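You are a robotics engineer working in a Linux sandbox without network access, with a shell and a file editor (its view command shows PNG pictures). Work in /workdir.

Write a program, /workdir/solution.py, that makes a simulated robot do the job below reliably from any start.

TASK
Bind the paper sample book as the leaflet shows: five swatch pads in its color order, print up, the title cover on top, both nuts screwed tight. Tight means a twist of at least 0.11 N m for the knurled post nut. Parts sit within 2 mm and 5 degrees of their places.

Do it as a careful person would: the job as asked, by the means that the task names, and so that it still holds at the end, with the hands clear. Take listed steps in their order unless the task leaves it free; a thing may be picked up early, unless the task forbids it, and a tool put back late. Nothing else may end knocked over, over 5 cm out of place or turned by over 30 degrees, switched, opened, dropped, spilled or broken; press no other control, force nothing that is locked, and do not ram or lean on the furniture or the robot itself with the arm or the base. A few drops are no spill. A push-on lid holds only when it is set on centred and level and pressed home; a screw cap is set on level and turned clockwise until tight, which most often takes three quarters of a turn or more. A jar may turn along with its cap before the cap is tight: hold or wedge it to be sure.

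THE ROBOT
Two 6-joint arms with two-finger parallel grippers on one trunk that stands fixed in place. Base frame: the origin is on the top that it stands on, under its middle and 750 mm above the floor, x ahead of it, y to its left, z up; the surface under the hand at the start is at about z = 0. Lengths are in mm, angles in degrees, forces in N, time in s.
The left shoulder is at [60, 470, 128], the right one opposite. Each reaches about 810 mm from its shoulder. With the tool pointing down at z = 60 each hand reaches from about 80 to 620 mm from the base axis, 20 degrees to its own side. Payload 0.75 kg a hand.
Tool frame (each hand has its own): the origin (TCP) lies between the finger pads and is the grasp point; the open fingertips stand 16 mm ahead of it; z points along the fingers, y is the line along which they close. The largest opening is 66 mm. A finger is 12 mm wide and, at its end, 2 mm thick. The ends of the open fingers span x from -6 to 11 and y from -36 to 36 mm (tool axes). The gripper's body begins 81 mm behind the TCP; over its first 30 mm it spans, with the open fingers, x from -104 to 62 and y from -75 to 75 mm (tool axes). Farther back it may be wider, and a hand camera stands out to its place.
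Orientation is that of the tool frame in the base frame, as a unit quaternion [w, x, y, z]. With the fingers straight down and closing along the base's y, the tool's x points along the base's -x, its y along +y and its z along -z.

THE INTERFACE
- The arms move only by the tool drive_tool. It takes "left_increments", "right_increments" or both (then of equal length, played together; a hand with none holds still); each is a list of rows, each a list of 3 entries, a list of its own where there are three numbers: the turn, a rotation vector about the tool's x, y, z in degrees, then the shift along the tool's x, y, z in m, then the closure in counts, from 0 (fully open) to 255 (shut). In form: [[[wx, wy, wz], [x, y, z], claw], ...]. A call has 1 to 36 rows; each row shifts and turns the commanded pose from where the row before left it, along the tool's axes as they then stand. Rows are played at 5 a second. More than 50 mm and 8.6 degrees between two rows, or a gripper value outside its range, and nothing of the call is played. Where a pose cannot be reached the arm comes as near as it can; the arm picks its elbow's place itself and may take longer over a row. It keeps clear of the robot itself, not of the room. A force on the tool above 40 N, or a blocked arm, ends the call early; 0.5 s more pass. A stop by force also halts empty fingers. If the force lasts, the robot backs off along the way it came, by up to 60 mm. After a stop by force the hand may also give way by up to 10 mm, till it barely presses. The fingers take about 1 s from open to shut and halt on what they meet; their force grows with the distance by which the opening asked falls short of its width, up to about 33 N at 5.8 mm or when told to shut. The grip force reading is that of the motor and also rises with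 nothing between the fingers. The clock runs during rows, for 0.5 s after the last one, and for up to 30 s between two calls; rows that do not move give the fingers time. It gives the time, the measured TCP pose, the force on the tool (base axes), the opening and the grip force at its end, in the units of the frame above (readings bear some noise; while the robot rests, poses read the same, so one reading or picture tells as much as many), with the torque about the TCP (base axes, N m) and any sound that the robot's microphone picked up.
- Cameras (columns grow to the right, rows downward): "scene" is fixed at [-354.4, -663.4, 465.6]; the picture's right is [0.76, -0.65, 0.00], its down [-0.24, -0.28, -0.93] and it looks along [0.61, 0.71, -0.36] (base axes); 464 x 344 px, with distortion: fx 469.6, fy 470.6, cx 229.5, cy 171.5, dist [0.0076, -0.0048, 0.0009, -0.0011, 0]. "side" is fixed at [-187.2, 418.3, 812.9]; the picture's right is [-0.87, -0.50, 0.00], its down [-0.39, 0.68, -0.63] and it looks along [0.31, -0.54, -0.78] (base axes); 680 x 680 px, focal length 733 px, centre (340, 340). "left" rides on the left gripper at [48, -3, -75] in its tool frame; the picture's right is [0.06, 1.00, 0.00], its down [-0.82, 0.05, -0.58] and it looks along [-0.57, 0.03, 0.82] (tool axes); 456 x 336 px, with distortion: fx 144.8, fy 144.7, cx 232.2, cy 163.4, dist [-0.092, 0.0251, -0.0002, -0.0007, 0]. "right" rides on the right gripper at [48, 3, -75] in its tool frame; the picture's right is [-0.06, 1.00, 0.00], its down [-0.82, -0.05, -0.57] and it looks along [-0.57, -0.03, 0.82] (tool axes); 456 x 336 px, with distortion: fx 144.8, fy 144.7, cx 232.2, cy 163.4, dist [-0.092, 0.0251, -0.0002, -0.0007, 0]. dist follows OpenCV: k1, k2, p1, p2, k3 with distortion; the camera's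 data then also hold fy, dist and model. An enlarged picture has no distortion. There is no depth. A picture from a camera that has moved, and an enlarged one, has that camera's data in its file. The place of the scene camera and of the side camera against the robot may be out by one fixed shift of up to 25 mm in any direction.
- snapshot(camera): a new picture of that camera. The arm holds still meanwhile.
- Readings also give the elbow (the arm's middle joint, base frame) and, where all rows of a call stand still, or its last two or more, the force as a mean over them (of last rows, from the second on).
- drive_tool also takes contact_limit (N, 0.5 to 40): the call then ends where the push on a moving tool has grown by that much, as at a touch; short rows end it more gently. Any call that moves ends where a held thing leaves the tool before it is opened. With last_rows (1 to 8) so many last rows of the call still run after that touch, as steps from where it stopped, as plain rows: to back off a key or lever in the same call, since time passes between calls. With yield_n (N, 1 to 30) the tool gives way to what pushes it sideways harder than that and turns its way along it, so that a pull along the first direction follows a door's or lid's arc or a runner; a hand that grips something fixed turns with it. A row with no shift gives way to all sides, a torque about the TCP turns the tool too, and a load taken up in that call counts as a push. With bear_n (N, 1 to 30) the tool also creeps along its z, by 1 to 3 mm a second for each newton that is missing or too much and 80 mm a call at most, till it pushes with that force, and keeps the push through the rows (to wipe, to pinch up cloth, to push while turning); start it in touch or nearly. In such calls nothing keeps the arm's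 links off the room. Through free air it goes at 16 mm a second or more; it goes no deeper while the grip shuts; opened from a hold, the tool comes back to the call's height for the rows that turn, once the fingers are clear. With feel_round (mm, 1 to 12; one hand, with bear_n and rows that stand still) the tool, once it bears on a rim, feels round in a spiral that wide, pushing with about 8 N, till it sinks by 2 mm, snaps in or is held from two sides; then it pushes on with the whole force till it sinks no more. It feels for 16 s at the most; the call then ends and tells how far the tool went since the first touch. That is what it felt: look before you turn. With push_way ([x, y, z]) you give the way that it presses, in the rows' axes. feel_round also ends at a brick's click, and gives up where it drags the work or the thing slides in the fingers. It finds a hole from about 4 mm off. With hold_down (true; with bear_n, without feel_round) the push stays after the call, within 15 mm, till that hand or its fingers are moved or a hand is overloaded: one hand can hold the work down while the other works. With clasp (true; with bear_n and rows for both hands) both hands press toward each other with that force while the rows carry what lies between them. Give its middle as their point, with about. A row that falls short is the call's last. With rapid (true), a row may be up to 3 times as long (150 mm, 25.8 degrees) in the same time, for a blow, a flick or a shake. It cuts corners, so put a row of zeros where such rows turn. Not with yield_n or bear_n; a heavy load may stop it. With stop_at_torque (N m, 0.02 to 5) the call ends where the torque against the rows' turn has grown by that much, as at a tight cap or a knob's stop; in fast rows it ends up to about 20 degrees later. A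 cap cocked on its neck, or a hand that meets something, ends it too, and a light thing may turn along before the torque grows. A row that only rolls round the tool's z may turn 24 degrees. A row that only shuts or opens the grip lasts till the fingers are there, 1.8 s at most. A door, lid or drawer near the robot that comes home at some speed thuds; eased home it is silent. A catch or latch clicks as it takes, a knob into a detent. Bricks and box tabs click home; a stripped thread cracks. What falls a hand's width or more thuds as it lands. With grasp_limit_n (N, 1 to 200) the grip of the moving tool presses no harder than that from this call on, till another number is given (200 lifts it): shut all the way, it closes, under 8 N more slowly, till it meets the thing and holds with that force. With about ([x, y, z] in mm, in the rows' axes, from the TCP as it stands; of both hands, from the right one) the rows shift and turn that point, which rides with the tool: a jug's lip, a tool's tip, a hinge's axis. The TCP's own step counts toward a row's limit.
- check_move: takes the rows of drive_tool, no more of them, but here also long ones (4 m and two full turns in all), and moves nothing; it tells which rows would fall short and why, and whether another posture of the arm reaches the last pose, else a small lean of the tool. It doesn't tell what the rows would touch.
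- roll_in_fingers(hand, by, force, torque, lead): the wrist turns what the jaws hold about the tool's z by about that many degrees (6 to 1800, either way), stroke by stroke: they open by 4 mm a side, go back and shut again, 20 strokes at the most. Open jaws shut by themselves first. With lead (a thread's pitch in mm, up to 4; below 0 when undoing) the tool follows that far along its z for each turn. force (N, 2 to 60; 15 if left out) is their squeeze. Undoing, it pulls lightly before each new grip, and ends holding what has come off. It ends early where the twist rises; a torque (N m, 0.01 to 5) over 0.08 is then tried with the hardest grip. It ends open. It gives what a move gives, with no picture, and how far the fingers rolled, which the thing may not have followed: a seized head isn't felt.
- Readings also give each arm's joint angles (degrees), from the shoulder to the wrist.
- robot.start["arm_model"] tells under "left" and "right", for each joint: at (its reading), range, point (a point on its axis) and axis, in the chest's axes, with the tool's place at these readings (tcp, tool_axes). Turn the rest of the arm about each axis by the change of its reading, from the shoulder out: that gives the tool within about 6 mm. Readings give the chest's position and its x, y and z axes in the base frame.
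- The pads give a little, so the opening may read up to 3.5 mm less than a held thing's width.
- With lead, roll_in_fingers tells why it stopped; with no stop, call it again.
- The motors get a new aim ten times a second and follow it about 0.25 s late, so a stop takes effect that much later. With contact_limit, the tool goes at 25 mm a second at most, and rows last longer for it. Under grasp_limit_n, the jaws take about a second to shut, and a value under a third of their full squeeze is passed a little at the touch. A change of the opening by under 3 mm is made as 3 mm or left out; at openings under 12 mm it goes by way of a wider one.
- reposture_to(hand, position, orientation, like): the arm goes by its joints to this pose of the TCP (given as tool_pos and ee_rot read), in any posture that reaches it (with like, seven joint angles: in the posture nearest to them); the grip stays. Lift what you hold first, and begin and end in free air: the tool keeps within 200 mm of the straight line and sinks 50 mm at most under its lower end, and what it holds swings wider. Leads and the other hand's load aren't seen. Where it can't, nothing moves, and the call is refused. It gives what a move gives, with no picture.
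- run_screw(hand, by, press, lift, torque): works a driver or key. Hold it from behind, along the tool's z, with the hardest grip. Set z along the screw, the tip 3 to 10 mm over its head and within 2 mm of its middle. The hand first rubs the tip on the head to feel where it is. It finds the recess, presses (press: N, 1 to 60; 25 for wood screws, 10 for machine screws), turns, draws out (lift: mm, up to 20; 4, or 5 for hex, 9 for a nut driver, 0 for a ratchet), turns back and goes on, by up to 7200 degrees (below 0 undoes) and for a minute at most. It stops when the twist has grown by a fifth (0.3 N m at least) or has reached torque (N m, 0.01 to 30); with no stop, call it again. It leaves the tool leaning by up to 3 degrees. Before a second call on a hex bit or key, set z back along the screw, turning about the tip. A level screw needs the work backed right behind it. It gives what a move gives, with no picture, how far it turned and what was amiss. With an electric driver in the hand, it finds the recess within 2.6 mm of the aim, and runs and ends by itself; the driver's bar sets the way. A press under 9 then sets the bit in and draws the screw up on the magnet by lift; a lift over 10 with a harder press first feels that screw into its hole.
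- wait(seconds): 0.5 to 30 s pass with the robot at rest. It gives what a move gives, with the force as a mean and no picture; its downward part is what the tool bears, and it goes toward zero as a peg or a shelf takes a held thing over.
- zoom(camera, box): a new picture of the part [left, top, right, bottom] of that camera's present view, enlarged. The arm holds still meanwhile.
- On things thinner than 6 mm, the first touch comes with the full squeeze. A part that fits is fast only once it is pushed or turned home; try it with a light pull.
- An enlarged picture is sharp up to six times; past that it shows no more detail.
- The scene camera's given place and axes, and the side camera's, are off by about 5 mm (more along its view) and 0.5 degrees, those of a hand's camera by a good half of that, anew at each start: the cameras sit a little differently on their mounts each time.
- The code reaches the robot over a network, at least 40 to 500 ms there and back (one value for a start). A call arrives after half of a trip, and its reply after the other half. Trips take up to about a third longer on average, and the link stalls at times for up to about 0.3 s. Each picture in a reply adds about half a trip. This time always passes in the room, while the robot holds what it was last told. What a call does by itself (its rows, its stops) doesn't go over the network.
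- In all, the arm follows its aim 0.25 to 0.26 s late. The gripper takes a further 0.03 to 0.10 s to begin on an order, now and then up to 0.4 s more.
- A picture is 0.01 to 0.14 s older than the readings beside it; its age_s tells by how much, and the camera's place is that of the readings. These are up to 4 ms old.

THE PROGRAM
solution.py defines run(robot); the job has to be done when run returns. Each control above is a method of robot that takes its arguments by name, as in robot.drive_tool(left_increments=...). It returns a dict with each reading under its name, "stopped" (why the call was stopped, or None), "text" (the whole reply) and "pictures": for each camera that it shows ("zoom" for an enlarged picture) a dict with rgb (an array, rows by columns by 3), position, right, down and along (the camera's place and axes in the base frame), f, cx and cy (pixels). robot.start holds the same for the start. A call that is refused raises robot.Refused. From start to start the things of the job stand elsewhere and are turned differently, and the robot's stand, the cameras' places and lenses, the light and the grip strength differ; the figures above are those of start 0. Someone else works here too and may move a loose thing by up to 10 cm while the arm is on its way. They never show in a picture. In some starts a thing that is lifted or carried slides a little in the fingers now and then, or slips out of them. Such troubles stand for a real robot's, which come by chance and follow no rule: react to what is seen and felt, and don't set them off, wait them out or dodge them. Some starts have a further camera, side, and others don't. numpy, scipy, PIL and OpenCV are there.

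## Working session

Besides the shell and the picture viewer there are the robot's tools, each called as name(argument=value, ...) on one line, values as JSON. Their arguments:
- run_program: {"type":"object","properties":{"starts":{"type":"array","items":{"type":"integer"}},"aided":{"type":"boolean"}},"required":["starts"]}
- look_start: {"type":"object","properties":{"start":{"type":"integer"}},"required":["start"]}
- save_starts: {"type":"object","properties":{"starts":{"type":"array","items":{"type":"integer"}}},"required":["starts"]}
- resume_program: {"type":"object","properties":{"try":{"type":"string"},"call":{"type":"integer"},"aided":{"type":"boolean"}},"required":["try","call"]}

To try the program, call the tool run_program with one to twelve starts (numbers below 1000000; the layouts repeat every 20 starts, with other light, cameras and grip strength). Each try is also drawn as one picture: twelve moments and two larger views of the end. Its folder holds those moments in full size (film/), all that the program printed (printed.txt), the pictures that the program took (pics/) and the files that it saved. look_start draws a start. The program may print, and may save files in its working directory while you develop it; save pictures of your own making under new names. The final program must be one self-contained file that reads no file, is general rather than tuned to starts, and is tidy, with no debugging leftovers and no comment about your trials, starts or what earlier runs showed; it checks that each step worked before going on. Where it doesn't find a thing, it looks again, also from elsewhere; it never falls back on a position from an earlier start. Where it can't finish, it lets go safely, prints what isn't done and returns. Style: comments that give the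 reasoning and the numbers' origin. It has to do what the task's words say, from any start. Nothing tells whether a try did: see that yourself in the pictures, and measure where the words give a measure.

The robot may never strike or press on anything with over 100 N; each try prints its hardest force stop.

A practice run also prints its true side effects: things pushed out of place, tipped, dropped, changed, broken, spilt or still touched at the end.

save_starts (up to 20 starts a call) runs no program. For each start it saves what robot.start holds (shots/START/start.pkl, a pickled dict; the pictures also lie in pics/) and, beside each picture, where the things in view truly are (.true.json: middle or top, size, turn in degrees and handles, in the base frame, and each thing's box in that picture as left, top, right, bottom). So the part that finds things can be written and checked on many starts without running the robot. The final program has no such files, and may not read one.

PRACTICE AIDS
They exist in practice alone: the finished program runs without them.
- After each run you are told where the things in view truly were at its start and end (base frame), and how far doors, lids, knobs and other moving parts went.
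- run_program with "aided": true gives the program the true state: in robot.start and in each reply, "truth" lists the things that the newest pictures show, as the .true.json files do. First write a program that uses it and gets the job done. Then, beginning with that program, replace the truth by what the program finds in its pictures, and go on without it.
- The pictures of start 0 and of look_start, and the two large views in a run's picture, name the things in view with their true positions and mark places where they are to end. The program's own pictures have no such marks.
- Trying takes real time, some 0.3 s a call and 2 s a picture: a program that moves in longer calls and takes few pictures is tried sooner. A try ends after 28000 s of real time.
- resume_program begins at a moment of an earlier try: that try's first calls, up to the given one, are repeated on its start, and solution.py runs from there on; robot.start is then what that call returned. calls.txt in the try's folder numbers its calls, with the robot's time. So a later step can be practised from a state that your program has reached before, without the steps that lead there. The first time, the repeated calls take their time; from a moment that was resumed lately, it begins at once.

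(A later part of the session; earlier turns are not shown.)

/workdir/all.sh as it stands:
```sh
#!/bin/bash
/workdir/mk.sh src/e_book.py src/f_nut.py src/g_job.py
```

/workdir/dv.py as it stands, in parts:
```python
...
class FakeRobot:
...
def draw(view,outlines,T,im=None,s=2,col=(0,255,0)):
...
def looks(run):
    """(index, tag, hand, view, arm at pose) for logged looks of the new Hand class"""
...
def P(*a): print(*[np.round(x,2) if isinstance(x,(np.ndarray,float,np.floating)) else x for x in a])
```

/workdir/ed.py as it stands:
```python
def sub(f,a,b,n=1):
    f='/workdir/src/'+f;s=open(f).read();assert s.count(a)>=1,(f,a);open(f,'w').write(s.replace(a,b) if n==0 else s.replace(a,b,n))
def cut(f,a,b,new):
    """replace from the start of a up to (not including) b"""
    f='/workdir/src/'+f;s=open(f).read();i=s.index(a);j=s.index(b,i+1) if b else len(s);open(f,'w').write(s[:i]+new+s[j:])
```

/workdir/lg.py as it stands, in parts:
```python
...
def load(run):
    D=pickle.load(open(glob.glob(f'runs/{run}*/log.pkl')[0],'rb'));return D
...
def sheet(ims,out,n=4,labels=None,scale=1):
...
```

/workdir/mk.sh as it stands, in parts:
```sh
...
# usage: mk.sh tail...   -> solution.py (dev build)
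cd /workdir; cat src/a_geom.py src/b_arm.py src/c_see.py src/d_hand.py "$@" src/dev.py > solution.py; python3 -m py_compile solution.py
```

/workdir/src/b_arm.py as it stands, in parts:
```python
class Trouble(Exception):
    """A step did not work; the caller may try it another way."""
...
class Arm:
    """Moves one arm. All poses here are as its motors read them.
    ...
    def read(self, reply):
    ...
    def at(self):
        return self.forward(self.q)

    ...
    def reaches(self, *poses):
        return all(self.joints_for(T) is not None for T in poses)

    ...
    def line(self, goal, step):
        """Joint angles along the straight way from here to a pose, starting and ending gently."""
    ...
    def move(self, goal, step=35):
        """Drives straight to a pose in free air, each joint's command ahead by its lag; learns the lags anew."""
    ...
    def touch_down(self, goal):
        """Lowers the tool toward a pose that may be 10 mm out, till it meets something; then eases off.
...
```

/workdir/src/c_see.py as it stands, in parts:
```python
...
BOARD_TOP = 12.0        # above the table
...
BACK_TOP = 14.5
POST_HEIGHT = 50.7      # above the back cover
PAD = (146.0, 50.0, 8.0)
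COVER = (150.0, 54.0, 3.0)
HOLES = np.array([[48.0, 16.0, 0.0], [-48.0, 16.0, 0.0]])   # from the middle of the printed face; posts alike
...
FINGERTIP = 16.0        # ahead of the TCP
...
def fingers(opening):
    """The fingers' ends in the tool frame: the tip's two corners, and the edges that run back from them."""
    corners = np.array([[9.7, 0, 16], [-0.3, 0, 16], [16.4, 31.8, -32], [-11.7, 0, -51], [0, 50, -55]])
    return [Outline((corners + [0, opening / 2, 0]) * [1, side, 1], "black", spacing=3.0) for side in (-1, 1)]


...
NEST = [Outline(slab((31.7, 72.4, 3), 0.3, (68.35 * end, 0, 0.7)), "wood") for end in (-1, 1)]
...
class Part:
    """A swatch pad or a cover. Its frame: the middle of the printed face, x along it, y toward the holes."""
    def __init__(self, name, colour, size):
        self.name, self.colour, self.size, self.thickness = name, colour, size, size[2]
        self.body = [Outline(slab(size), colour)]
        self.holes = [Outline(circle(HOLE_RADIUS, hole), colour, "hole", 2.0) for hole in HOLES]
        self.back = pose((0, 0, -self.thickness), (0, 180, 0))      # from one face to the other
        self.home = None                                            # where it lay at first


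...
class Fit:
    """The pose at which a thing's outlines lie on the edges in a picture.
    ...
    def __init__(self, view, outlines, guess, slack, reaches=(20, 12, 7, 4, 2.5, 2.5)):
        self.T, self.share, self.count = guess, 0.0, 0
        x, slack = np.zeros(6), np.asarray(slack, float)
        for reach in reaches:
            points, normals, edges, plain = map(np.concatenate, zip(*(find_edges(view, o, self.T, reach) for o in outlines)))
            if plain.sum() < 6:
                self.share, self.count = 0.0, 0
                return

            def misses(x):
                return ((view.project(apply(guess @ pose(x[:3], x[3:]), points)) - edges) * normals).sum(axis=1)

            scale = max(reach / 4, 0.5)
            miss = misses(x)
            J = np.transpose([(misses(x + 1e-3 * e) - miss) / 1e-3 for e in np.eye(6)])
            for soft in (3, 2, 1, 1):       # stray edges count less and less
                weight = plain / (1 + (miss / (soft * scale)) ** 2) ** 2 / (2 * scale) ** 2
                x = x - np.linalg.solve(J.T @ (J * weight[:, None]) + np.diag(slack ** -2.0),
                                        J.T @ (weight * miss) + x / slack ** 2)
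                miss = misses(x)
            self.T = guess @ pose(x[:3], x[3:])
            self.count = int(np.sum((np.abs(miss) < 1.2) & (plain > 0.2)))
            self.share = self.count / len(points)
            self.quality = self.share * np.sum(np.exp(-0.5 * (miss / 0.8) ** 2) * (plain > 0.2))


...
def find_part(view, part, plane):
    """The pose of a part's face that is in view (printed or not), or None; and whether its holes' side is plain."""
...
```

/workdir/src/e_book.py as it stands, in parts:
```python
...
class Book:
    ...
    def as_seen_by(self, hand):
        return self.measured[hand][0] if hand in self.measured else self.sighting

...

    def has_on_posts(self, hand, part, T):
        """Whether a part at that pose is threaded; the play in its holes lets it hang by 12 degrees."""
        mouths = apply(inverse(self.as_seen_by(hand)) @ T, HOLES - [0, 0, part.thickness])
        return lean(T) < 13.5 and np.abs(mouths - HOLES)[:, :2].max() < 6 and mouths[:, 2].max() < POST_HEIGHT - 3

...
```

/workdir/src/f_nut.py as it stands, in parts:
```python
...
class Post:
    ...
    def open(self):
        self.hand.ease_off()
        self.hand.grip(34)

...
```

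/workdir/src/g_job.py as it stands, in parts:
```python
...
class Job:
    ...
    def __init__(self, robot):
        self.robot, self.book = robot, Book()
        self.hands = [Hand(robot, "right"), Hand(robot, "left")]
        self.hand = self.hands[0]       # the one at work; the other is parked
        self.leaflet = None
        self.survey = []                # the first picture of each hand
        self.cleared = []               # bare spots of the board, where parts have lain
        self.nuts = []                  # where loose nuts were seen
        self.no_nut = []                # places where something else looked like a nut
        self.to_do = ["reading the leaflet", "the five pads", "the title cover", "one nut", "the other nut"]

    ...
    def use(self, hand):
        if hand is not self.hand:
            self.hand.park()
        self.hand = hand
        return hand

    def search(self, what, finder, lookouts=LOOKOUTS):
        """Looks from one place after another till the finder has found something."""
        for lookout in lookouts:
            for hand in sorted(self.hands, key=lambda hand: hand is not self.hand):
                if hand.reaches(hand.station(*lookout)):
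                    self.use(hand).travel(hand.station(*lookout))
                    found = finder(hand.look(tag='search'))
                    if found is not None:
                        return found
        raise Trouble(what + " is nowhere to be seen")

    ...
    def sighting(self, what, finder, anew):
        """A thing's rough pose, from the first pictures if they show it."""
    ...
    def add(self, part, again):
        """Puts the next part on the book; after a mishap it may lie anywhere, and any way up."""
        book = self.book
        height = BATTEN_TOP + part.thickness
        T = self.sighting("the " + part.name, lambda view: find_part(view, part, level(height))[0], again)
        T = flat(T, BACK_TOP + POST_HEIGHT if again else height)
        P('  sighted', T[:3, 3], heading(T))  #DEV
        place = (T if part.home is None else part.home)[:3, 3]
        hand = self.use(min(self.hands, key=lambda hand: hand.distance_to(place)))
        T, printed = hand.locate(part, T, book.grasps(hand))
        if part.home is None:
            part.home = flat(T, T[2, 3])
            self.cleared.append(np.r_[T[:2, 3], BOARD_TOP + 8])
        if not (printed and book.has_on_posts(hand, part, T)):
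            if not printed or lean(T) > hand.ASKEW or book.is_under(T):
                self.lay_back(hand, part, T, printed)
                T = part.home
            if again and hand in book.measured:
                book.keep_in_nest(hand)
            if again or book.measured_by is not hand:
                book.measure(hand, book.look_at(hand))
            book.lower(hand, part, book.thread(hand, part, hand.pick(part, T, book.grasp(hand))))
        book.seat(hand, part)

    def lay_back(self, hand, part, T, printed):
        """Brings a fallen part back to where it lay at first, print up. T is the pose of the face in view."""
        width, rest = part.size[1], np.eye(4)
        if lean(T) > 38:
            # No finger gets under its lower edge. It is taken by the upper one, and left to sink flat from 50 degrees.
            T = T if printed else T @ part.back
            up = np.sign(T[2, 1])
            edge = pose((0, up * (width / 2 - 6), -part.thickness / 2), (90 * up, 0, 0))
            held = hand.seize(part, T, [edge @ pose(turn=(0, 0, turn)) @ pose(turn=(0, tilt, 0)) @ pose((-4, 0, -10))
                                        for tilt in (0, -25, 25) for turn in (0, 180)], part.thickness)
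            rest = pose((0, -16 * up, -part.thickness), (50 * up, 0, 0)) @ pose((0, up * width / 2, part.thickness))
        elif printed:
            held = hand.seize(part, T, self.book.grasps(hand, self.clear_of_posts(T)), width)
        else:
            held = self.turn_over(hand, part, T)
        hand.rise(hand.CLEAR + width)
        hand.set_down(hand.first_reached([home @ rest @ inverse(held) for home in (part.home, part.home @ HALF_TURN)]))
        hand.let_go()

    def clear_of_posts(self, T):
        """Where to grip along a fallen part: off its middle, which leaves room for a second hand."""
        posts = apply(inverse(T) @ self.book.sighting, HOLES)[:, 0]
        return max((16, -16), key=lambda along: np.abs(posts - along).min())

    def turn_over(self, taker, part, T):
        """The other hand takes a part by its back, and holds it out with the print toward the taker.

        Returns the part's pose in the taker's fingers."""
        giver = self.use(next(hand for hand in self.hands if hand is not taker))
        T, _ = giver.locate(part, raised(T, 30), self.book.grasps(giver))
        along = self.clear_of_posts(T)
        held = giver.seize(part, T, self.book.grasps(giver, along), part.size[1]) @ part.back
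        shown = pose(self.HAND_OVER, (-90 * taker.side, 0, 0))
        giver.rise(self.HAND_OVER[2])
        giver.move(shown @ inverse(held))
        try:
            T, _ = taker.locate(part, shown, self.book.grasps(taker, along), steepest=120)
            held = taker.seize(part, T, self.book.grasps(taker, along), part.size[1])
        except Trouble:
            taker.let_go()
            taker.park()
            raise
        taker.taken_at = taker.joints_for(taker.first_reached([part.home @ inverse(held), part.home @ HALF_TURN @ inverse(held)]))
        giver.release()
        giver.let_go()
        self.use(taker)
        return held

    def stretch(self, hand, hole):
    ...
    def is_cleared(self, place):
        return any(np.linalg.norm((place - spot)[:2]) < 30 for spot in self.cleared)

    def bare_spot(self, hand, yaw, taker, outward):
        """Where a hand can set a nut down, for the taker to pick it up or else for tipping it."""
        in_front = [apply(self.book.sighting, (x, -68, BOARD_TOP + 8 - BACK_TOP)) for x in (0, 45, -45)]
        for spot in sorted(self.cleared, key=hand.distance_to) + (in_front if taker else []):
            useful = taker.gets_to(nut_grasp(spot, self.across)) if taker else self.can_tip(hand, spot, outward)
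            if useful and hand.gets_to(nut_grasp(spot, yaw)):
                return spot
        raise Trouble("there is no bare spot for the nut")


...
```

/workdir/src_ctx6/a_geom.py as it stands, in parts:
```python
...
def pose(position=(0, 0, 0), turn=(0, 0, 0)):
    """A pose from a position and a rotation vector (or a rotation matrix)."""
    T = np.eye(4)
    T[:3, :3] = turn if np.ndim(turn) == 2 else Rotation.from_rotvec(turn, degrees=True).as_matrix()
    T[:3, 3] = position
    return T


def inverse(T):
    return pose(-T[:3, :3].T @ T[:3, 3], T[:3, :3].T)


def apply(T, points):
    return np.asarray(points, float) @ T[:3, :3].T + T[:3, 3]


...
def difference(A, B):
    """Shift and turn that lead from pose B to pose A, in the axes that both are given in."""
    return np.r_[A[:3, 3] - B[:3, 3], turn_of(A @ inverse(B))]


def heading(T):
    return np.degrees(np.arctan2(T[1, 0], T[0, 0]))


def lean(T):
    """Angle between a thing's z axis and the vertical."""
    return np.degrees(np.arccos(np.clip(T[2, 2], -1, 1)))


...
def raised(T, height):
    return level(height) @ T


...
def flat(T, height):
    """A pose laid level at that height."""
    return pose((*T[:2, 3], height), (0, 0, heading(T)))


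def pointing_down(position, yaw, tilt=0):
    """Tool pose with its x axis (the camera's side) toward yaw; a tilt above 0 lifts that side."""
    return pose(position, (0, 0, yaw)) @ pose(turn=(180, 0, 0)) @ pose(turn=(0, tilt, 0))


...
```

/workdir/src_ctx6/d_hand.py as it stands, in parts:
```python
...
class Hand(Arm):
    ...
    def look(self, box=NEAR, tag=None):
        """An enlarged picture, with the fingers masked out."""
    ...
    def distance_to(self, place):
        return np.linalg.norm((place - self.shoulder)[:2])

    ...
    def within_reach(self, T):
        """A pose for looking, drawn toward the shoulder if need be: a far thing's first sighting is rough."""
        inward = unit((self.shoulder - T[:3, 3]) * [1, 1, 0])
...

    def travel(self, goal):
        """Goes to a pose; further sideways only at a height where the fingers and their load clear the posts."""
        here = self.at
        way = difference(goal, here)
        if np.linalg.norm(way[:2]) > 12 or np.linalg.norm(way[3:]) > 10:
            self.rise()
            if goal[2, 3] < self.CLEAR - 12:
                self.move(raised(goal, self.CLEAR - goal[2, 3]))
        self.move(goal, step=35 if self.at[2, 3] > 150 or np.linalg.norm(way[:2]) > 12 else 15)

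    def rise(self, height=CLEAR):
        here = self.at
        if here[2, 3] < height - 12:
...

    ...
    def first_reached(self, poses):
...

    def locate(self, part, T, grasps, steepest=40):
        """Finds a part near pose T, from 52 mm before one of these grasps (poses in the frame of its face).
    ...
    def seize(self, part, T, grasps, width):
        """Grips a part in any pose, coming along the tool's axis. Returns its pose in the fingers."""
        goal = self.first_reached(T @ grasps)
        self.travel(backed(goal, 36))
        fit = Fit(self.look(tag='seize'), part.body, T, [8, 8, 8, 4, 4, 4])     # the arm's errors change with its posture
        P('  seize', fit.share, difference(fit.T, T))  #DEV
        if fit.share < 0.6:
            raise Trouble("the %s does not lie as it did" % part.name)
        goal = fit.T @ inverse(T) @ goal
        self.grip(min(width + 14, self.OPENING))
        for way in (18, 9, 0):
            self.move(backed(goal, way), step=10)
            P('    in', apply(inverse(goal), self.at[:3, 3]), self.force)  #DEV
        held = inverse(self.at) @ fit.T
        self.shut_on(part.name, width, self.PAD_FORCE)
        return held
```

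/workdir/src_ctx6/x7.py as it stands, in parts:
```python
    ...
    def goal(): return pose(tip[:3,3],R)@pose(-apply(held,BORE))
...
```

View /workdir/v/t1.jpg

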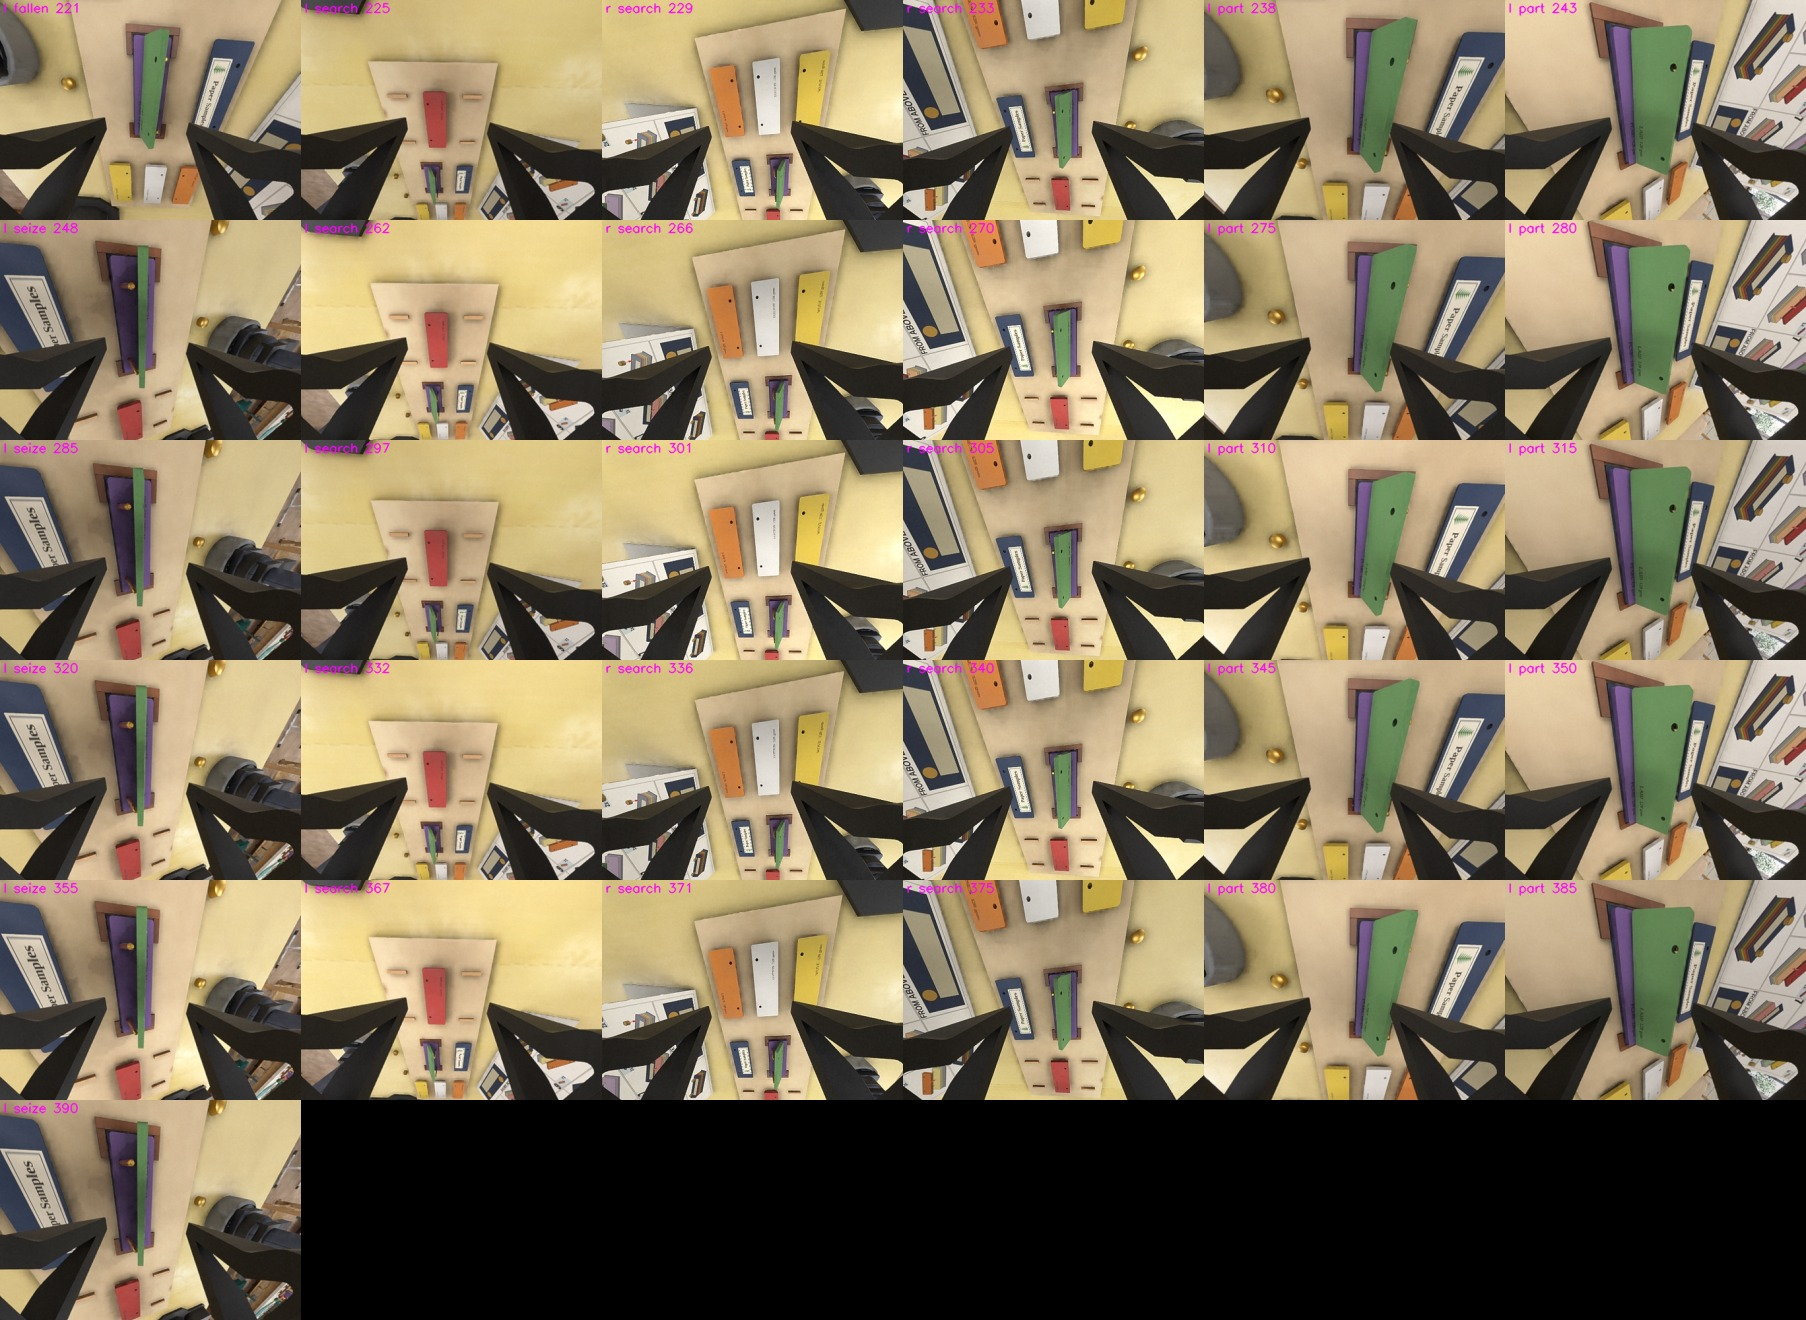

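```bash
cd /workdir && cat dv.py lg.py ed.py mkres.py src/x11.py
```

```text
from lg import *
import os
np.set_printoptions(suppress=True,precision=2,linewidth=200)
for f in ('a_geom','b_arm','c_see'): exec(open(f'src/{f}.py').read())
def camera(p): return pose(p['position'],Rotation.from_matrix(np.array([p['right'],p['down'],p['along']]).T).as_matrix())
class FakeRobot:
    def __init__(s,start): s.start=start
def mount_of(st,h):
    w,x,y,z=st[h+'_ee_rot'];return inverse(pose(st[h+'_tool_pos'],Rotation.from_quat([x,y,z,w]).as_matrix()))@camera(st['pictures'][h])
def draw(view,outlines,T,im=None,s=2,col=(0,255,0)):
    if im is None:
        im=cv2.resize(view.rgb.astype(np.uint8),None,fx=s,fy=s,interpolation=cv2.INTER_CUBIC)
        m=cv2.resize(view.hidden,None,fx=s,fy=s,interpolation=cv2.INTER_NEAREST)>0;im[m]=im[m]//2+np.uint8([0,40,60])
    for o in outlines:
        p,n=o.samples(view,T)
        for u in view.project(apply(T,p)):
            if abs(u).max()<3000: cv2.circle(im,tuple(np.round(((u+.5)*s-.5)*8).astype(int).tolist()),6,col,-1,cv2.LINE_AA,3)
    return im
STARTS=(101,105,107,110,111,112,116,117)
def looks(run):
    """(index, tag, hand, view, arm at pose) for logged looks of the new Hand class"""
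    D=load(run);out=[];A={h:Arm(FakeRobot(D['start']),h) for h in('left','right')}
    for i,(n,k,r) in enumerate(D['calls']):
        if n=='zoom':
            note=D['calls'][i-1][1];a=A[k['camera']];tag,q,bend,mount,width=note[:5];a.bend=bend
            at=a.forward(q);v=View(r['pictures']['zoom'],at@mount)
            for f in fingers(width-3): v.hide(apply(at,f.corners+[1.5,0,1.5]))
            out.append(dict(i=i,tag=tag,hand=a.hand,v=v,at=at,q=q,bend=bend,mount=mount,width=width,pic=r['pictures']['zoom']))
    return {o['i']:o for o in out}
def crop(v,point,r=24,s=10,raw=None):
    u=np.round(v.project(point)).astype(int);im=cv2.copyMakeBorder((v.rgb if raw is None else raw).astype(np.uint8),200,200,200,200,0)
    im=cv2.resize(im[u[1]+200-r:u[1]+200+r,u[0]+200-r:u[0]+200+r],None,fx=s,fy=s,interpolation=cv2.INTER_CUBIC)
    def put(outs,T,col=(0,255,0)):
        for o in outs:
            for w in v.project(apply(T,o.samples(v,T)[0])):
                cv2.circle(im,tuple(np.round((w-u+r+.5)*s-.5).astype(int).tolist()),2,col,-1,cv2.LINE_AA)
    return im,put
def P(*a): print(*[np.round(x,2) if isinstance(x,(np.ndarray,float,np.floating)) else x for x in a])
import pickle,glob,numpy as np,cv2
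def load(run):
    D=pickle.load(open(glob.glob(f'runs/{run}*/log.pkl')[0],'rb'));return D
def pics(D):
    out=[];tag=None
    for i,(n,k,r) in enumerate(D['calls']):
        if n=='note': tag=k[0]
        elif isinstance(r,dict) and r.get('pictures'):
            for c,p in r['pictures'].items(): out.append(dict(i=i,tag=tag,hand=k.get('camera'),pic=p,reply=r))
    return out
def sheet(ims,out,n=4,labels=None,scale=1):
    ims=[cv2.resize(i,None,fx=scale,fy=scale,interpolation=cv2.INTER_AREA if scale<1 else cv2.INTER_CUBIC) if scale!=1 else i for i in ims]
    H=max(i.shape[0] for i in ims);W=max(i.shape[1] for i in ims)
    M=np.zeros((H*((len(ims)+n-1)//n),W*min(n,len(ims)),3),np.uint8)
    for k,i in enumerate(ims):
        y,x=H*(k//n),W*(k%n);M[y:y+i.shape[0],x:x+i.shape[1]]=i
        if labels: cv2.putText(M,str(labels[k]),(x+3,y+12),0,.42,(255,0,255),1,cv2.LINE_AA)
    cv2.imwrite(out,M[...,::-1],[cv2.IMWRITE_JPEG_QUALITY,92])
def sub(f,a,b,n=1):
    f='/workdir/src/'+f;s=open(f).read();assert s.count(a)>=1,(f,a);open(f,'w').write(s.replace(a,b) if n==0 else s.replace(a,b,n))
def cut(f,a,b,new):
    """replace from the start of a up to (not including) b"""
    f='/workdir/src/'+f;s=open(f).read();i=s.index(a);j=s.index(b,i+1) if b else len(s);open(f,'w').write(s[:i]+new+s[j:])
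# mkres.py RUN logindex nparts -> src/xr.py  (resume harness)
from dv import *
import sys,base64
run,idx,n=sys.argv[1],int(sys.argv[2]),int(sys.argv[3])
for f in('d_hand','e_book'): exec(open(f'src/{f}.py').read())
D=load(run);L=looks(run);st=dict(D['start'])
st['pictures']={h:{**st['pictures'][h],'rgb':np.zeros((336,456,0))} for h in('left','right')}
truth={t['name']:t for t in st.pop('truth')}
S=dict(start=st,hands={},n=n,measured={})
for i,o in L.items():
    if i<idx:
        S['hands'][o['hand']]=(o['mount'],o['bend'])
        if o['tag']=='stack' and i+3 in L or i+2 in L and L[i+2]['tag']=='post' and o['tag']=='stack':
            for k in range(n,-1,-1):
                b=Book();b.sighting=pose((*truth['back cover']['centre'][:2],BACK_TOP),(0,0,-87));b.parts=[Part(c,c,PAD) for c in['purple','green','yellow','orange','red']][:k]+[Part('t','navy',COVER)]*(k==6)
                T=b.find(o['v'])
                if T is not None and abs(T[2,3]-BACK_TOP)<8 and lean(T)<3: S['measured'][o['hand']]=(T,o['bend']);break
S['book']=pose((*truth['back cover']['centre'][:2],BACK_TOP),(0,0,-87))
S['homes']={k.split()[0]:pose((*t['centre'][:2],t['centre'][2]+4),(0,0,t['yaw'])) for k,t in truth.items() if 'centre' in t}
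S['homes']['navy']=S['homes']['title']
open('src/xr.py','w').write('''
import pickle,base64
_S=pickle.loads(base64.b64decode(%r))
def resumed(robot):
    now=robot.start;robot.start=_S['start'];job=Job(robot)
    for h in job.hands:
        h.read(now);h.aim=h.q.copy();h.mount,h.bend=_S['hands'][h.hand];h.mount_known=True;h.bend_known=bool(np.abs(h.bend).max())
        h.claw=0 if h.width>64 else 255 if now[h.hand+'_grip_force']>10 else round(255*(1-h.width/66))
    job.hand=min(job.hands,key=lambda h:abs(h.at[1,3]))
    job.leaflet=pose((480,-40,42),(0,0,-88))@pose(turn=(63,0,0))
    parts=[Part(c+' pad',c,PAD) for c in['purple','green','yellow','orange','red']]+[Part('title cover','navy',COVER)]
    job.book.start_from(_S['book']);job.book.parts=parts[:_S['n']]
    for p in parts[:_S['n']+1]: p.home=_S['homes'][p.colour];job.cleared.append(np.r_[p.home[:2,3],20])
    job.book.measured={h:_S['measured'][h.hand] for h in job.hands if h.hand in _S['measured']}
    return job,parts
'''%base64.b64encode(pickle.dumps(S)))
print('call',sum(c[0]!='note' for c in D['calls'][:idx]),{h:v[0][:3,3] for h,v in S['measured'].items()})
def run(robot):
    job,parts=resumed(robot);job.ATTEMPTS=3
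    job.hand.let_go()
    try: job.insist(lambda again: job.add(parts[_S['n']],True))
    except Trouble as t: print(t)
```

```bash
cd /workdir && cat > t34.py <<'E'
from dv import *
L=looks('035_start215');D=load('035_start215')
part=Part('g','green',PAD);ims=[]
for a,b in ((243,248),(280,285),(315,320)):
    v=L[a]['v'];T,pl=find_part(v,part,pose((220,-50,55),(0,0,-89))@pose(turn=(40,0,0)))
    v=L[b]['v'];f=Fit(v,part.body,T,[8,8,8,4,4,4])
    best=max((Fit(v,NEST,pose((225+dx,-41+dy,BACK_TOP+dz),(0,0,-87)),[8,8,8,4,4,4]) for dx in(-6,0,6) for dy in (-8,0,8) for dz in(-5,5)),key=lambda f:f.share*f.count)
    P(b,'pad',f.T[:3,3],f.share,'nest',best.T[:3,3],best.share,lean(best.T),'pad centre in nest',apply(inverse(best.T)@f.T,(0,0,-4)))
    ims.append(draw(v,NEST,best.T,draw(v,part.body,f.T,col=(255,0,255))))
    for i in range(b+1,b+7):
        n,k,r=D['calls'][i]
        if n=='drive_tool':
            A=Arm(FakeRobot(D['start']),'left');A.bend=L[b]['bend'];A.read(r)
            P('  ',i,A.at[:3,3],'tip in pad',apply(inverse(f.T)@A.at,(4,0,16)),A.width,A.q)
sheet(ims,'v/t1.jpg',3)
E
python3 t34.py
```

```text
248 pad [225.23 -51.72  53.47] 0.89 nest [225.06 -43.69  10.83] 0.68 0.47 pad centre in nest [ 8.13  3.81 41.12]
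   249 [250.1 -47.7 120.2] tip in pad [ 2.08 55.25  2.12] 22.5 [ 63.59  59.7   14.72  19.15 113.34 161.4 ]
   250 [245.6 -47.9 100.2] tip in pad [ 1.9  35.07 -1.54] 22.5 [ 64.3   52.47  32.48  17.13 102.24 158.67]
   251 [242.5 -47.8  89. ] tip in pad [ 1.37 23.51 -2.84] 22.5 [ 64.63  51.97  35.58  16.87  99.98 158.  ]
   252 [239.2 -46.   81.1] tip in pad [-0.81 14.98 -2.79] 22.5 [ 64.93  51.11  38.71  16.58  98.07 157.58]
   253 [239.1 -46.   81.1] tip in pad [-0.81 14.94 -2.69] 6.9 [ 64.94  51.1   38.74  16.58  98.05 157.58]
   254 [237.5 -42.2 104. ] tip in pad [-4.16 35.7   7.31] 0.0 [ 64.89  49.9   36.67  16.85 101.36 158.85]
285 pad [225.93 -53.16  55.03] 0.84 nest [225.26 -43.83  10.54] 0.66 0.56 pad centre in nest [ 9.49  4.32 42.94]
   286 [248.7 -47.7 108.3] tip in pad [ 0.26 42.01 -0.44] 22.1 [ 63.39  60.24  16.34  20.05 112.55 161.36]
   287 [247.4 -47.3  96. ] tip in pad [-0.19 30.2  -4.42] 22.1 [ 63.89  53.55  31.4   17.82 102.99 158.98]
   288 [245.1 -47.3  88.4] tip in pad [-0.38 22.32 -5.4 ] 22.1 [ 64.35  51.82  35.96  16.87  99.55 157.87]
   289 [239.8 -48.   82.4] tip in pad [ 0.04 14.76 -2.64] 22.1 [ 64.74  51.06  38.64  17.2   97.61 157.63]
   290 [239.4 -48.4  82.4] tip in pad [ 0.46 14.6  -2.24] 0.0 [ 64.78  51.    38.75  17.25  97.44 157.31]
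   291 [239.3 -48.4  82.4] tip in pad [ 0.46 14.57 -2.15] 20.0 [ 64.79  50.98  38.78  17.25  97.43 157.31]
320 pad [225.66 -52.9   54.74] 0.79 nest [225.11 -44.01  10.68] 0.69 0.38 pad centre in nest [ 9.06  4.06 42.5 ]
   321 [250.1 -46.7 113.1] tip in pad [-0.21 47.4  -0.09] 21.6 [ 63.32  58.17  19.36  19.52 111.03 161.2 ]
   322 [246.6 -47.8  95.1] tip in pad [ 0.58 29.44 -4.05] 21.6 [ 63.99  53.02  32.57  17.74 102.05 158.49]
   323 [245.1 -47.2  89.4] tip in pad [-0.18 23.63 -4.83] 21.6 [ 64.06  52.2   35.25  17.74 100.22 157.99]
   324 [240.4 -47.6  80.7] tip in pad [-0.05 13.81 -3.95] 21.6 [ 64.64  50.74  39.56  17.25  96.86 157.65]
   325 [240.3 -47.8  82.3] tip in pad [ 0.16 15.24 -3.17] 0.0 [ 64.62  50.99  38.82  17.39  97.47 157.32]
   326 [240.2 -48.3  82. ] tip in pad [ 0.69 14.92 -3.27] 20.0 [ 64.72  50.77  39.23  17.16  96.99 157.31]
```

View /workdir/v/t1.jpg

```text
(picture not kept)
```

```bash
cd /workdir && cat > t35.py <<'E'
from dv import *
for r in('035_start307','035_start215'):
    D=load(r);tr={t['name']:t for t in D['start']['truth']};b=tr['back cover'];B=pose(b['centre'],(0,0,b['yaw']))
    for k,t in tr.items():
        if 'centre' in t: P(k,apply(inverse(B),t['centre'])[:2],t.get('size'))
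        else: P(k,t)
E
python3 t35.py | cut -c1-200
```

```text
purple swatch pad [-224.61  108.9 ] [146.0, 50.0, 8.0]
green swatch pad [-224.52  -61.33] [146.0, 50.0, 8.0]
yellow swatch pad [226.23 -58.92] [146.0, 50.0, 8.0]
orange swatch pad [225.14 111.37] [146.0, 50.0, 8.0]
red swatch pad [-225.06   23.81] [146.0, 50.0, 8.0]
title cover [ -0.23 110.16] [150.0, 54.0, 3.0]
knurled post nut [   9.91 -135.7 ] [18.0, 18.0, 14.0]
white swatch pad [225.68  26.22] [146.0, 50.0, 8.0]
back cover [0. 0.] [150.0, 54.0, 54.0]
sample book board [ 0.31 25.02] [700.0, 260.0, 20.0]
leaflet [ 71.15 306.7 ] [420.0, 193.0, 265.0]
purple swatch pad [-224.61  108.9 ] [146.0, 50.0, 8.0]
green swatch pad [-224.52  -61.33] [146.0, 50.0, 8.0]
yellow swatch pad [226.23 -58.92] [146.0, 50.0, 8.0]
orange swatch pad [225.14 111.37] [146.0, 50.0, 8.0]
red swatch pad [-225.06   23.81] [146.0, 50.0, 8.0]
title cover [ -0.23 110.16] [150.0, 54.0, 3.0]
knurled post nut [  -7.12 -135.81] [18.0, 18.0, 14.0]
white swatch pad [225.68  26.22] [146.0, 50.0, 8.0]
sample book board [ 0.31 25.02] [700.0, 260.0, 20.0]
back cover [0. 0.] [150.0, 54.0, 54.0]
leaflet [ 33.14 326.71] [420.0, 193.0, 265.0]
```

```bash
cd /workdir && cp -r src src_ctx7 && cat > e1.py <<'E'
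from ed import *
sub('c_see.py','''        self.T, self.share, self.count = guess, 0.0, 0
        x, slack''','''        self.T, x, slack''')
sub('c_see.py','''self.T, x, slack = np.zeros(6), np.asarray(slack, float)''','''self.T, x, slack = guess, np.zeros(6), np.asarray(slack, float)''')
sub('c_see.py','''                self.share, self.count = 0.0, 0
''','''                self.share = self.count = self.quality = 0
''')
sub('d_hand.py','''        fit = Fit(self.look(tag='seize'), part.body, T, [8, 8, 8, 4, 4, 4])     # the arm's errors change with its posture
''','''        # The arm's errors change with its posture by up to 10 mm, which is more than one fit searches from so near.
        view, shifts = self.look(tag='seize'), 9 * np.vstack([np.zeros(3), np.eye(3), -np.eye(3)])
        fit = max((Fit(view, part.body, T @ pose(shift), [8, 8, 8, 4, 4, 4]) for shift in shifts), key=lambda fit: fit.quality)
''')
s=open('src/d_hand.py').read()
s+='''
    def drag(self, T, way):
        """Draws a part that lies at pose T so far aside, with both fingertips pressed on its middle line."""
        tool = self.first_reached([pointing_down(T[:3, 3], heading(T) + turn) @ pose((-4.7, 0, -FINGERTIP)) for turn in (90, -90)])
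        self.travel(raised(tool, 14))
        self.touch_down(tool)
        pressed = raised(self.at, -7)
        self.move(pressed)
        self.move(pose(way) @ pressed, step=6)
        P('  dragged', difference(self.at, pressed), self.force)  #DEV
        self.rise()
'''
open('src/d_hand.py','w').write(s)
sub('e_book.py','''    def has_on_posts(''','''    def room(self, hand, tool):
        """How far the open fingers stay from the stack and its posts at that tool pose, their last 10 mm aside."""
        edges = [np.linspace(finger.corners[0], corner, 15)[3:] for finger in fingers(hand.OPENING) for corner in finger.corners[2:]]
        points = apply(inverse(self.as_seen_by(hand)) @ tool, np.vstack(edges))
        boxes = [((0, 0, 0), (COVER[0] / 2, COVER[1] / 2, self.height))] + [(hole, (6, 6, POST_HEIGHT)) for hole in HOLES]
        return min((np.abs(points - middle) - half).max(axis=1).min() for middle, half in boxes)

    def has_on_posts(''')
sub('g_job.py','''            held = hand.seize(part, T, self.book.grasps(hand, self.clear_of_posts(T)), width)
''','''            held = self.take_fallen(hand, part, T)
''')
cut('g_job.py','    def clear_of_posts','    def turn_over','''    def take_fallen(self, hand, part, T):
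        """Grips a part clear of the book, and off its middle, which leaves room for a second hand."""
        book = self.book
        rooms = {along: min(book.room(hand, T @ book.grasps(hand, along)[0]), 5) for along in (16, -16, 30, -30, 45, -45)}
        along = max(rooms, key=rooms.get)
        P('  rooms', rooms)  #DEV
        if rooms[along] < -2:       # the next pads begin 77 mm beyond the book's ends
            hand.drag(T, book.sighting[:3, :3] @ (np.sign(apply(inverse(book.sighting), T[:3, 3])) * [50, 20, 0]))
            raise Trouble("the %s lay too close to the book for the fingers" % part.name)
        return hand.seize(part, T, book.grasps(hand, along), part.size[1])

''')
sub('g_job.py','''        along = self.clear_of_posts(T)
        held = giver.seize(part, T, self.book.grasps(giver, along), part.size[1]) @ part.back
        shown = pose(self.HAND_OVER, (-90 * taker.side, 0, 0))
''','''        held = self.take_fallen(giver, part, T) @ part.back
        shown = pose(self.HAND_OVER, (-90 * taker.side, 0, 0))
        grasps = self.book.grasps(taker, -16 * np.sign(inverse(held)[0, 3]))
''')
sub('g_job.py','''self.book.grasps(taker, along)''','grasps',0)
E
python3 e1.py && python3 mkres.py 035_start307 742 5 && ./mk.sh src/e_book.py src/f_nut.py src/g_job.py src/xr.py src/x11.py
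```

```text
call 590 {'left': array([274.74, -42.13,  15.15]), 'right': array([278.85, -45.27,  13.07])}
```

resume_program(try="035_start307", call=590, aided=true)

```text
start 307: the program ran to its end; ended at 1121 s after 73 calls; force stops 0; side effects: none; picture: runs/036_start307/film.png
truly, at the start (base frame, mm): purple swatch pad middle [372.0, 190.0, 24.0], turned -87.0 degrees; green swatch pad middle [202.0, 181.0, 24.0], turned -87.0 degrees; yellow swatch pad middle [228.0, -269.0, 24.0], turned -87.0 degrees; orange swatch pad middle [398.0, -259.0, 24.0], turned 93.0 degrees; red swatch pad middle [287.0, 186.0, 24.0], turned 93.0 degrees; title cover middle [385.0, -34.0, 21.0], turned -87.0 degrees; knurled post nut middle [185.0, -80.0, 19.0], turned -72.0 degrees; knurled post nut middle [140.0, -57.0, 7.0], turned -12.0 degrees; white swatch pad middle [313.0, -264.0, 24.0], turned -87.0 degrees; back cover middle [275.0, -40.0, 38.0], turned -87.0 degrees; sample book board middle [300.0, -39.0, 10.0], turned -87.0 degrees; leaflet middle [585.0, -95.0, 133.0], turned -82.0 degrees
truly, at the end (base frame, mm): purple swatch pad middle [274.0, -41.0, 18.0], turned -87.0 degrees; green swatch pad middle [274.0, -41.0, 26.0], turned -87.0 degrees; yellow swatch pad middle [275.0, -40.0, 34.0], turned -87.0 degrees; orange swatch pad middle [275.0, -40.0, 42.0], turned -87.0 degrees; red swatch pad middle [275.0, -40.0, 50.0], turned -87.0 degrees; title cover middle [339.0, -37.0, 17.0], turned -86.0 degrees; knurled post nut middle [185.0, -79.0, 19.0], turned -72.0 degrees; knurled post nut middle [140.0, -57.0, 7.0], turned -12.0 degrees; sample book board middle [300.0, -38.0, 10.0], turned -87.0 degrees; back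 cover middle [275.0, -40.0, 38.0], turned -87.0 degrees; white swatch pad middle [313.0, -263.0, 24.0], turned -87.0 degrees; leaflet middle [585.0, -95.0, 133.0], turned -82.0 degrees
A step has to be done again: the left arm cannot reach [343. -40. 115.]
A step has to be done again: the left arm cannot reach [343. -40. 115.]
A step has to be done again: the left arm cannot reach [343. -40. 115.]
no success in 3 attempts
```

```bash
cd /workdir && head -20 runs/036_start307/trace.txt | cut -c1-330; cat > t36.py <<'E'
from dv import *
D=load('035_start307')
for h in('left','right'):
    A=Arm(FakeRobot(D['start']),h)
    for p in ((343,-40),(293,-40),(343,10),(210,-40),(160,-40)):
        P(h,p,np.linalg.norm(A.shoulder[:2]-p),[(z,[y for y in range(-180,180,45) if A.reaches(pointing_down((*p,z),y))].__len__()) for z in(30,80,100,115)])
E
python3 t36.py
```

```text
   4   sighted [329.44 -39.87  65.2 ] 96.53
   8   part [ 12.05   2.3  -47.8    2.23  -7.73   0.17] False False 8.04
  12   part [-0.04 -2.17 -0.26 -0.21 -1.3  -0.01] True False 9.25
  18   part [ -9.44 -27.58   6.21 -28.96  -1.31 176.24] False False 9.67
  23   part [   4.79   27.83  -33.76   27.91   -1.52 -177.57] True False 8.27
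  28   part [ 1.42 -1.29  0.04 -0.43 -0.64 -0.03] True False 8.91
  28   rooms {16: np.float64(-20.89610211163405), -16: np.float64(-20.707263394604766), 30: np.float64(-20.978719050334362), -30: np.float64(-20.624646455904454), 45: np.float64(-21.067237198941896), -45: np.float64(-20.53612830729692)}
  29 TROUBLE the left arm cannot reach [343. -40. 115.]
  33   sighted [347.31 -34.24  65.2 ] -84.77
  38   part [  -4.84   -6.18  -47.78   15.08    2.58 -177.87] False False 9.83
  43   part [-0.96  0.57 -0.06  0.03  0.96  0.06] True False 8.9
  49   part [ -9.26 -27.07   5.27 -27.74  -0.71 176.46] False False 9.22
  54   part [   4.87   27.23  -33.06   27.61   -1.55 -177.66] True False 8.55
  59   part [ 1.46 -1.21  0.14 -0.61 -0.71 -0.16] True False 9.26
  59   rooms {16: np.float64(-20.610143844349565), -16: np.float64(-20.467546482583074), 30: np.float64(-20.6725301901224), -30: np.float64(-20.405160136810238), 45: np.float64(-20.73937270345054), -45: np.float64(-20.33831762348221)}
  60 TROUBLE the left arm cannot reach [343. -40. 115.]
  64   sighted [347.89 -34.7   65.2 ] -84.59
  69   part [  -5.56   -5.59  -47.5    13.55    1.36 -178.29] False False 8.74
  74   part [-0.69  0.79 -0.39  0.83 -0.26  0.12] True False 9.12
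  80   part [-10.04 -27.27   4.98  -2.83  -1.06  -1.77] False False 10.09
left (343, -40) 583.34 [(30, 8), (80, 8), (100, 0), (115, 0)]
left (293, -40) 560.79 [(30, 8), (80, 8), (100, 8), (115, 8)]
left (343, 10) 540.17 [(30, 8), (80, 8), (100, 8), (115, 8)]
left (210, -40) 531.7 [(30, 8), (80, 8), (100, 8), (115, 8)]
left (160, -40) 519.81 [(30, 8), (80, 8), (100, 8), (115, 8)]
right (343, -40) 514.69 [(30, 8), (80, 8), (100, 8), (115, 8)]
right (293, -40) 488.98 [(30, 8), (80, 8), (100, 8), (115, 8)]
right (343, 10) 557.13 [(30, 8), (80, 8), (100, 8), (115, 8)]
right (210, -40) 455.32 [(30, 8), (80, 8), (100, 8), (115, 8)]
right (160, -40) 441.38 [(30, 8), (80, 8), (100, 8), (115, 8)]
```

```bash
cd /workdir && cat > e2.py <<'E'
from ed import *
sub('d_hand.py','''                self.move(raised(goal, self.CLEAR - goal[2, 3]))''','''                self.move(self.within_reach(raised(goal, self.CLEAR - goal[2, 3])))''')
sub('g_job.py','''        self.cleared = []               # bare spots of the board, where parts have lain''','''        self.cleared = []               # poses on the battens where parts have lain, the latest first''')
cut('g_job.py','''        place = (T if part.home is None''','''        if not (printed and book.has_on''','''        if part.home is not None:
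            part.home = self.home_for(part, T, self.nearer)
        hand = self.use(self.nearer(T if part.home is None else part.home))
        T, printed = hand.locate(part, T, book.grasps(hand))
        if part.home is None:
            part.home = flat(T, T[2, 3])
            self.cleared.insert(0, raised(part.home, -part.thickness))
''')
sub('g_job.py','''                T = part.home
''','''                hand, T = self.hand, part.home
''')
sub('g_job.py','''    def lay_back(self, hand, part, T, printed):
        """Brings a fallen part back to where it lay at first, print up.''','''    def home_for(self, part, T, fetcher):
        """Where a fallen part is to be laid: on its own battens, unless the hand that would then have to fetch it
        falls short (beyond 565 mm it cannot rise clear). fetcher tells that hand for each place."""
        rest = min(self.cleared, key=lambda rest: max(fetcher(rest).distance_to(T[:3, 3]), 565))
        return raised(rest, part.thickness)

    def lay_back(self, hand, part, T, printed):
        """Brings a fallen part back onto its battens, print up.''')
sub('g_job.py','''            held = self.turn_over(hand, part, T)
''','''            hand, held = self.turn_over(part, T)
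''')
cut('g_job.py','''    def turn_over(''','''        T, _ = giver.locate''','''    def turn_over(self, part, T):
        """One hand takes a part by its back, and holds it out with the print toward the other.

        Returns that other hand, and the part's pose in its fingers."""
        part.home = self.home_for(part, T, self.further)
        giver, taker = self.use(self.further(part.home)), self.nearer(part.home)
''')
sub('g_job.py','''        self.use(taker)
        return held
''','''        return self.use(taker), held
''')
sub('g_job.py','''    def search(self''','''    def nearer(self, T):
        return min(self.hands, key=lambda hand: hand.distance_to(T[:3, 3]))

    def further(self, T):
        return max(self.hands, key=lambda hand: hand.distance_to(T[:3, 3]))

    def search(self''')
sub('g_job.py','''np.linalg.norm((place - spot)[:2]) < 30 for spot in self.cleared''','''np.linalg.norm(place[:2] - rest[:2, 3]) < 30 for rest in self.cleared''')
sub('g_job.py','''        for spot in sorted(self.cleared, key=hand.distance_to) + (in_front''','''        between_battens = [np.r_[rest[:2, 3], BOARD_TOP + 8] for rest in self.cleared]
        for spot in sorted(between_battens, key=hand.distance_to) + (in_front''')
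sub('c_see.py','''# where it lay at first''','''# its place on the battens''')
s=open('mkres.py').read().replace("job.cleared.append(np.r_[p.home[:2,3],20])","job.cleared.insert(0,raised(p.home,-8))");open('mkres.py','w').write(s)
E
python3 e2.py && python3 mkres.py 035_start307 742 5 && sed -i 's/ATTEMPTS=3/ATTEMPTS=4/' src/x11.py && ./mk.sh src/e_book.py src/f_nut.py src/g_job.py src/xr.py src/x11.py
```

```text
call 590 {'left': array([274.74, -42.13,  15.15]), 'right': array([278.85, -45.27,  13.07])}
```

resume_program(try="035_start307", call=590, aided=true)

```text
start 307: the program ran to its end; ended at 1408 s after 221 calls; force stops 0; side effects: none; picture: runs/037_start307/film.png
truly, at the start (base frame, mm): purple swatch pad middle [372.0, 190.0, 24.0], turned -87.0 degrees; green swatch pad middle [202.0, 181.0, 24.0], turned -87.0 degrees; yellow swatch pad middle [228.0, -269.0, 24.0], turned -87.0 degrees; orange swatch pad middle [398.0, -259.0, 24.0], turned 93.0 degrees; red swatch pad middle [287.0, 186.0, 24.0], turned 93.0 degrees; title cover middle [385.0, -34.0, 21.0], turned -87.0 degrees; knurled post nut middle [185.0, -80.0, 19.0], turned -72.0 degrees; knurled post nut middle [140.0, -57.0, 7.0], turned -12.0 degrees; white swatch pad middle [313.0, -264.0, 24.0], turned -87.0 degrees; back cover middle [275.0, -40.0, 38.0], turned -87.0 degrees; sample book board middle [300.0, -39.0, 10.0], turned -87.0 degrees; leaflet middle [585.0, -95.0, 133.0], turned -82.0 degrees
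truly, at the end (base frame, mm): purple swatch pad middle [275.0, -39.0, 18.0], turned -86.0 degrees; green swatch pad middle [275.0, -39.0, 26.0], turned -86.0 degrees; yellow swatch pad middle [276.0, -39.0, 34.0], turned -86.0 degrees; orange swatch pad middle [275.0, -39.0, 42.0], turned -86.0 degrees; red swatch pad middle [275.0, -39.0, 50.0], turned -86.0 degrees; title cover middle [361.0, -79.0, 20.0], turned -89.0 degrees; knurled post nut middle [185.0, -79.0, 19.0], turned -72.0 degrees; knurled post nut middle [140.0, -57.0, 7.0], turned -12.0 degrees; sample book board middle [300.0, -38.0, 10.0], turned -87.0 degrees; back cover middle [275.0, -39.0, 38.0], turned -86.0 degrees; white swatch pad middle [313.0, -263.0, 24.0], turned -87.0 degrees; leaflet middle [585.0, -95.0, 133.0], turned -82.0 degrees
A step has to be done again: the title cover lay too close to the book for the fingers
A step has to be done again: the title cover is not where it was seen
A step has to be done again: the title cover is not where it was seen
A step has to be done again: the title cover is not where it was seen
no success in 4 attempts
```

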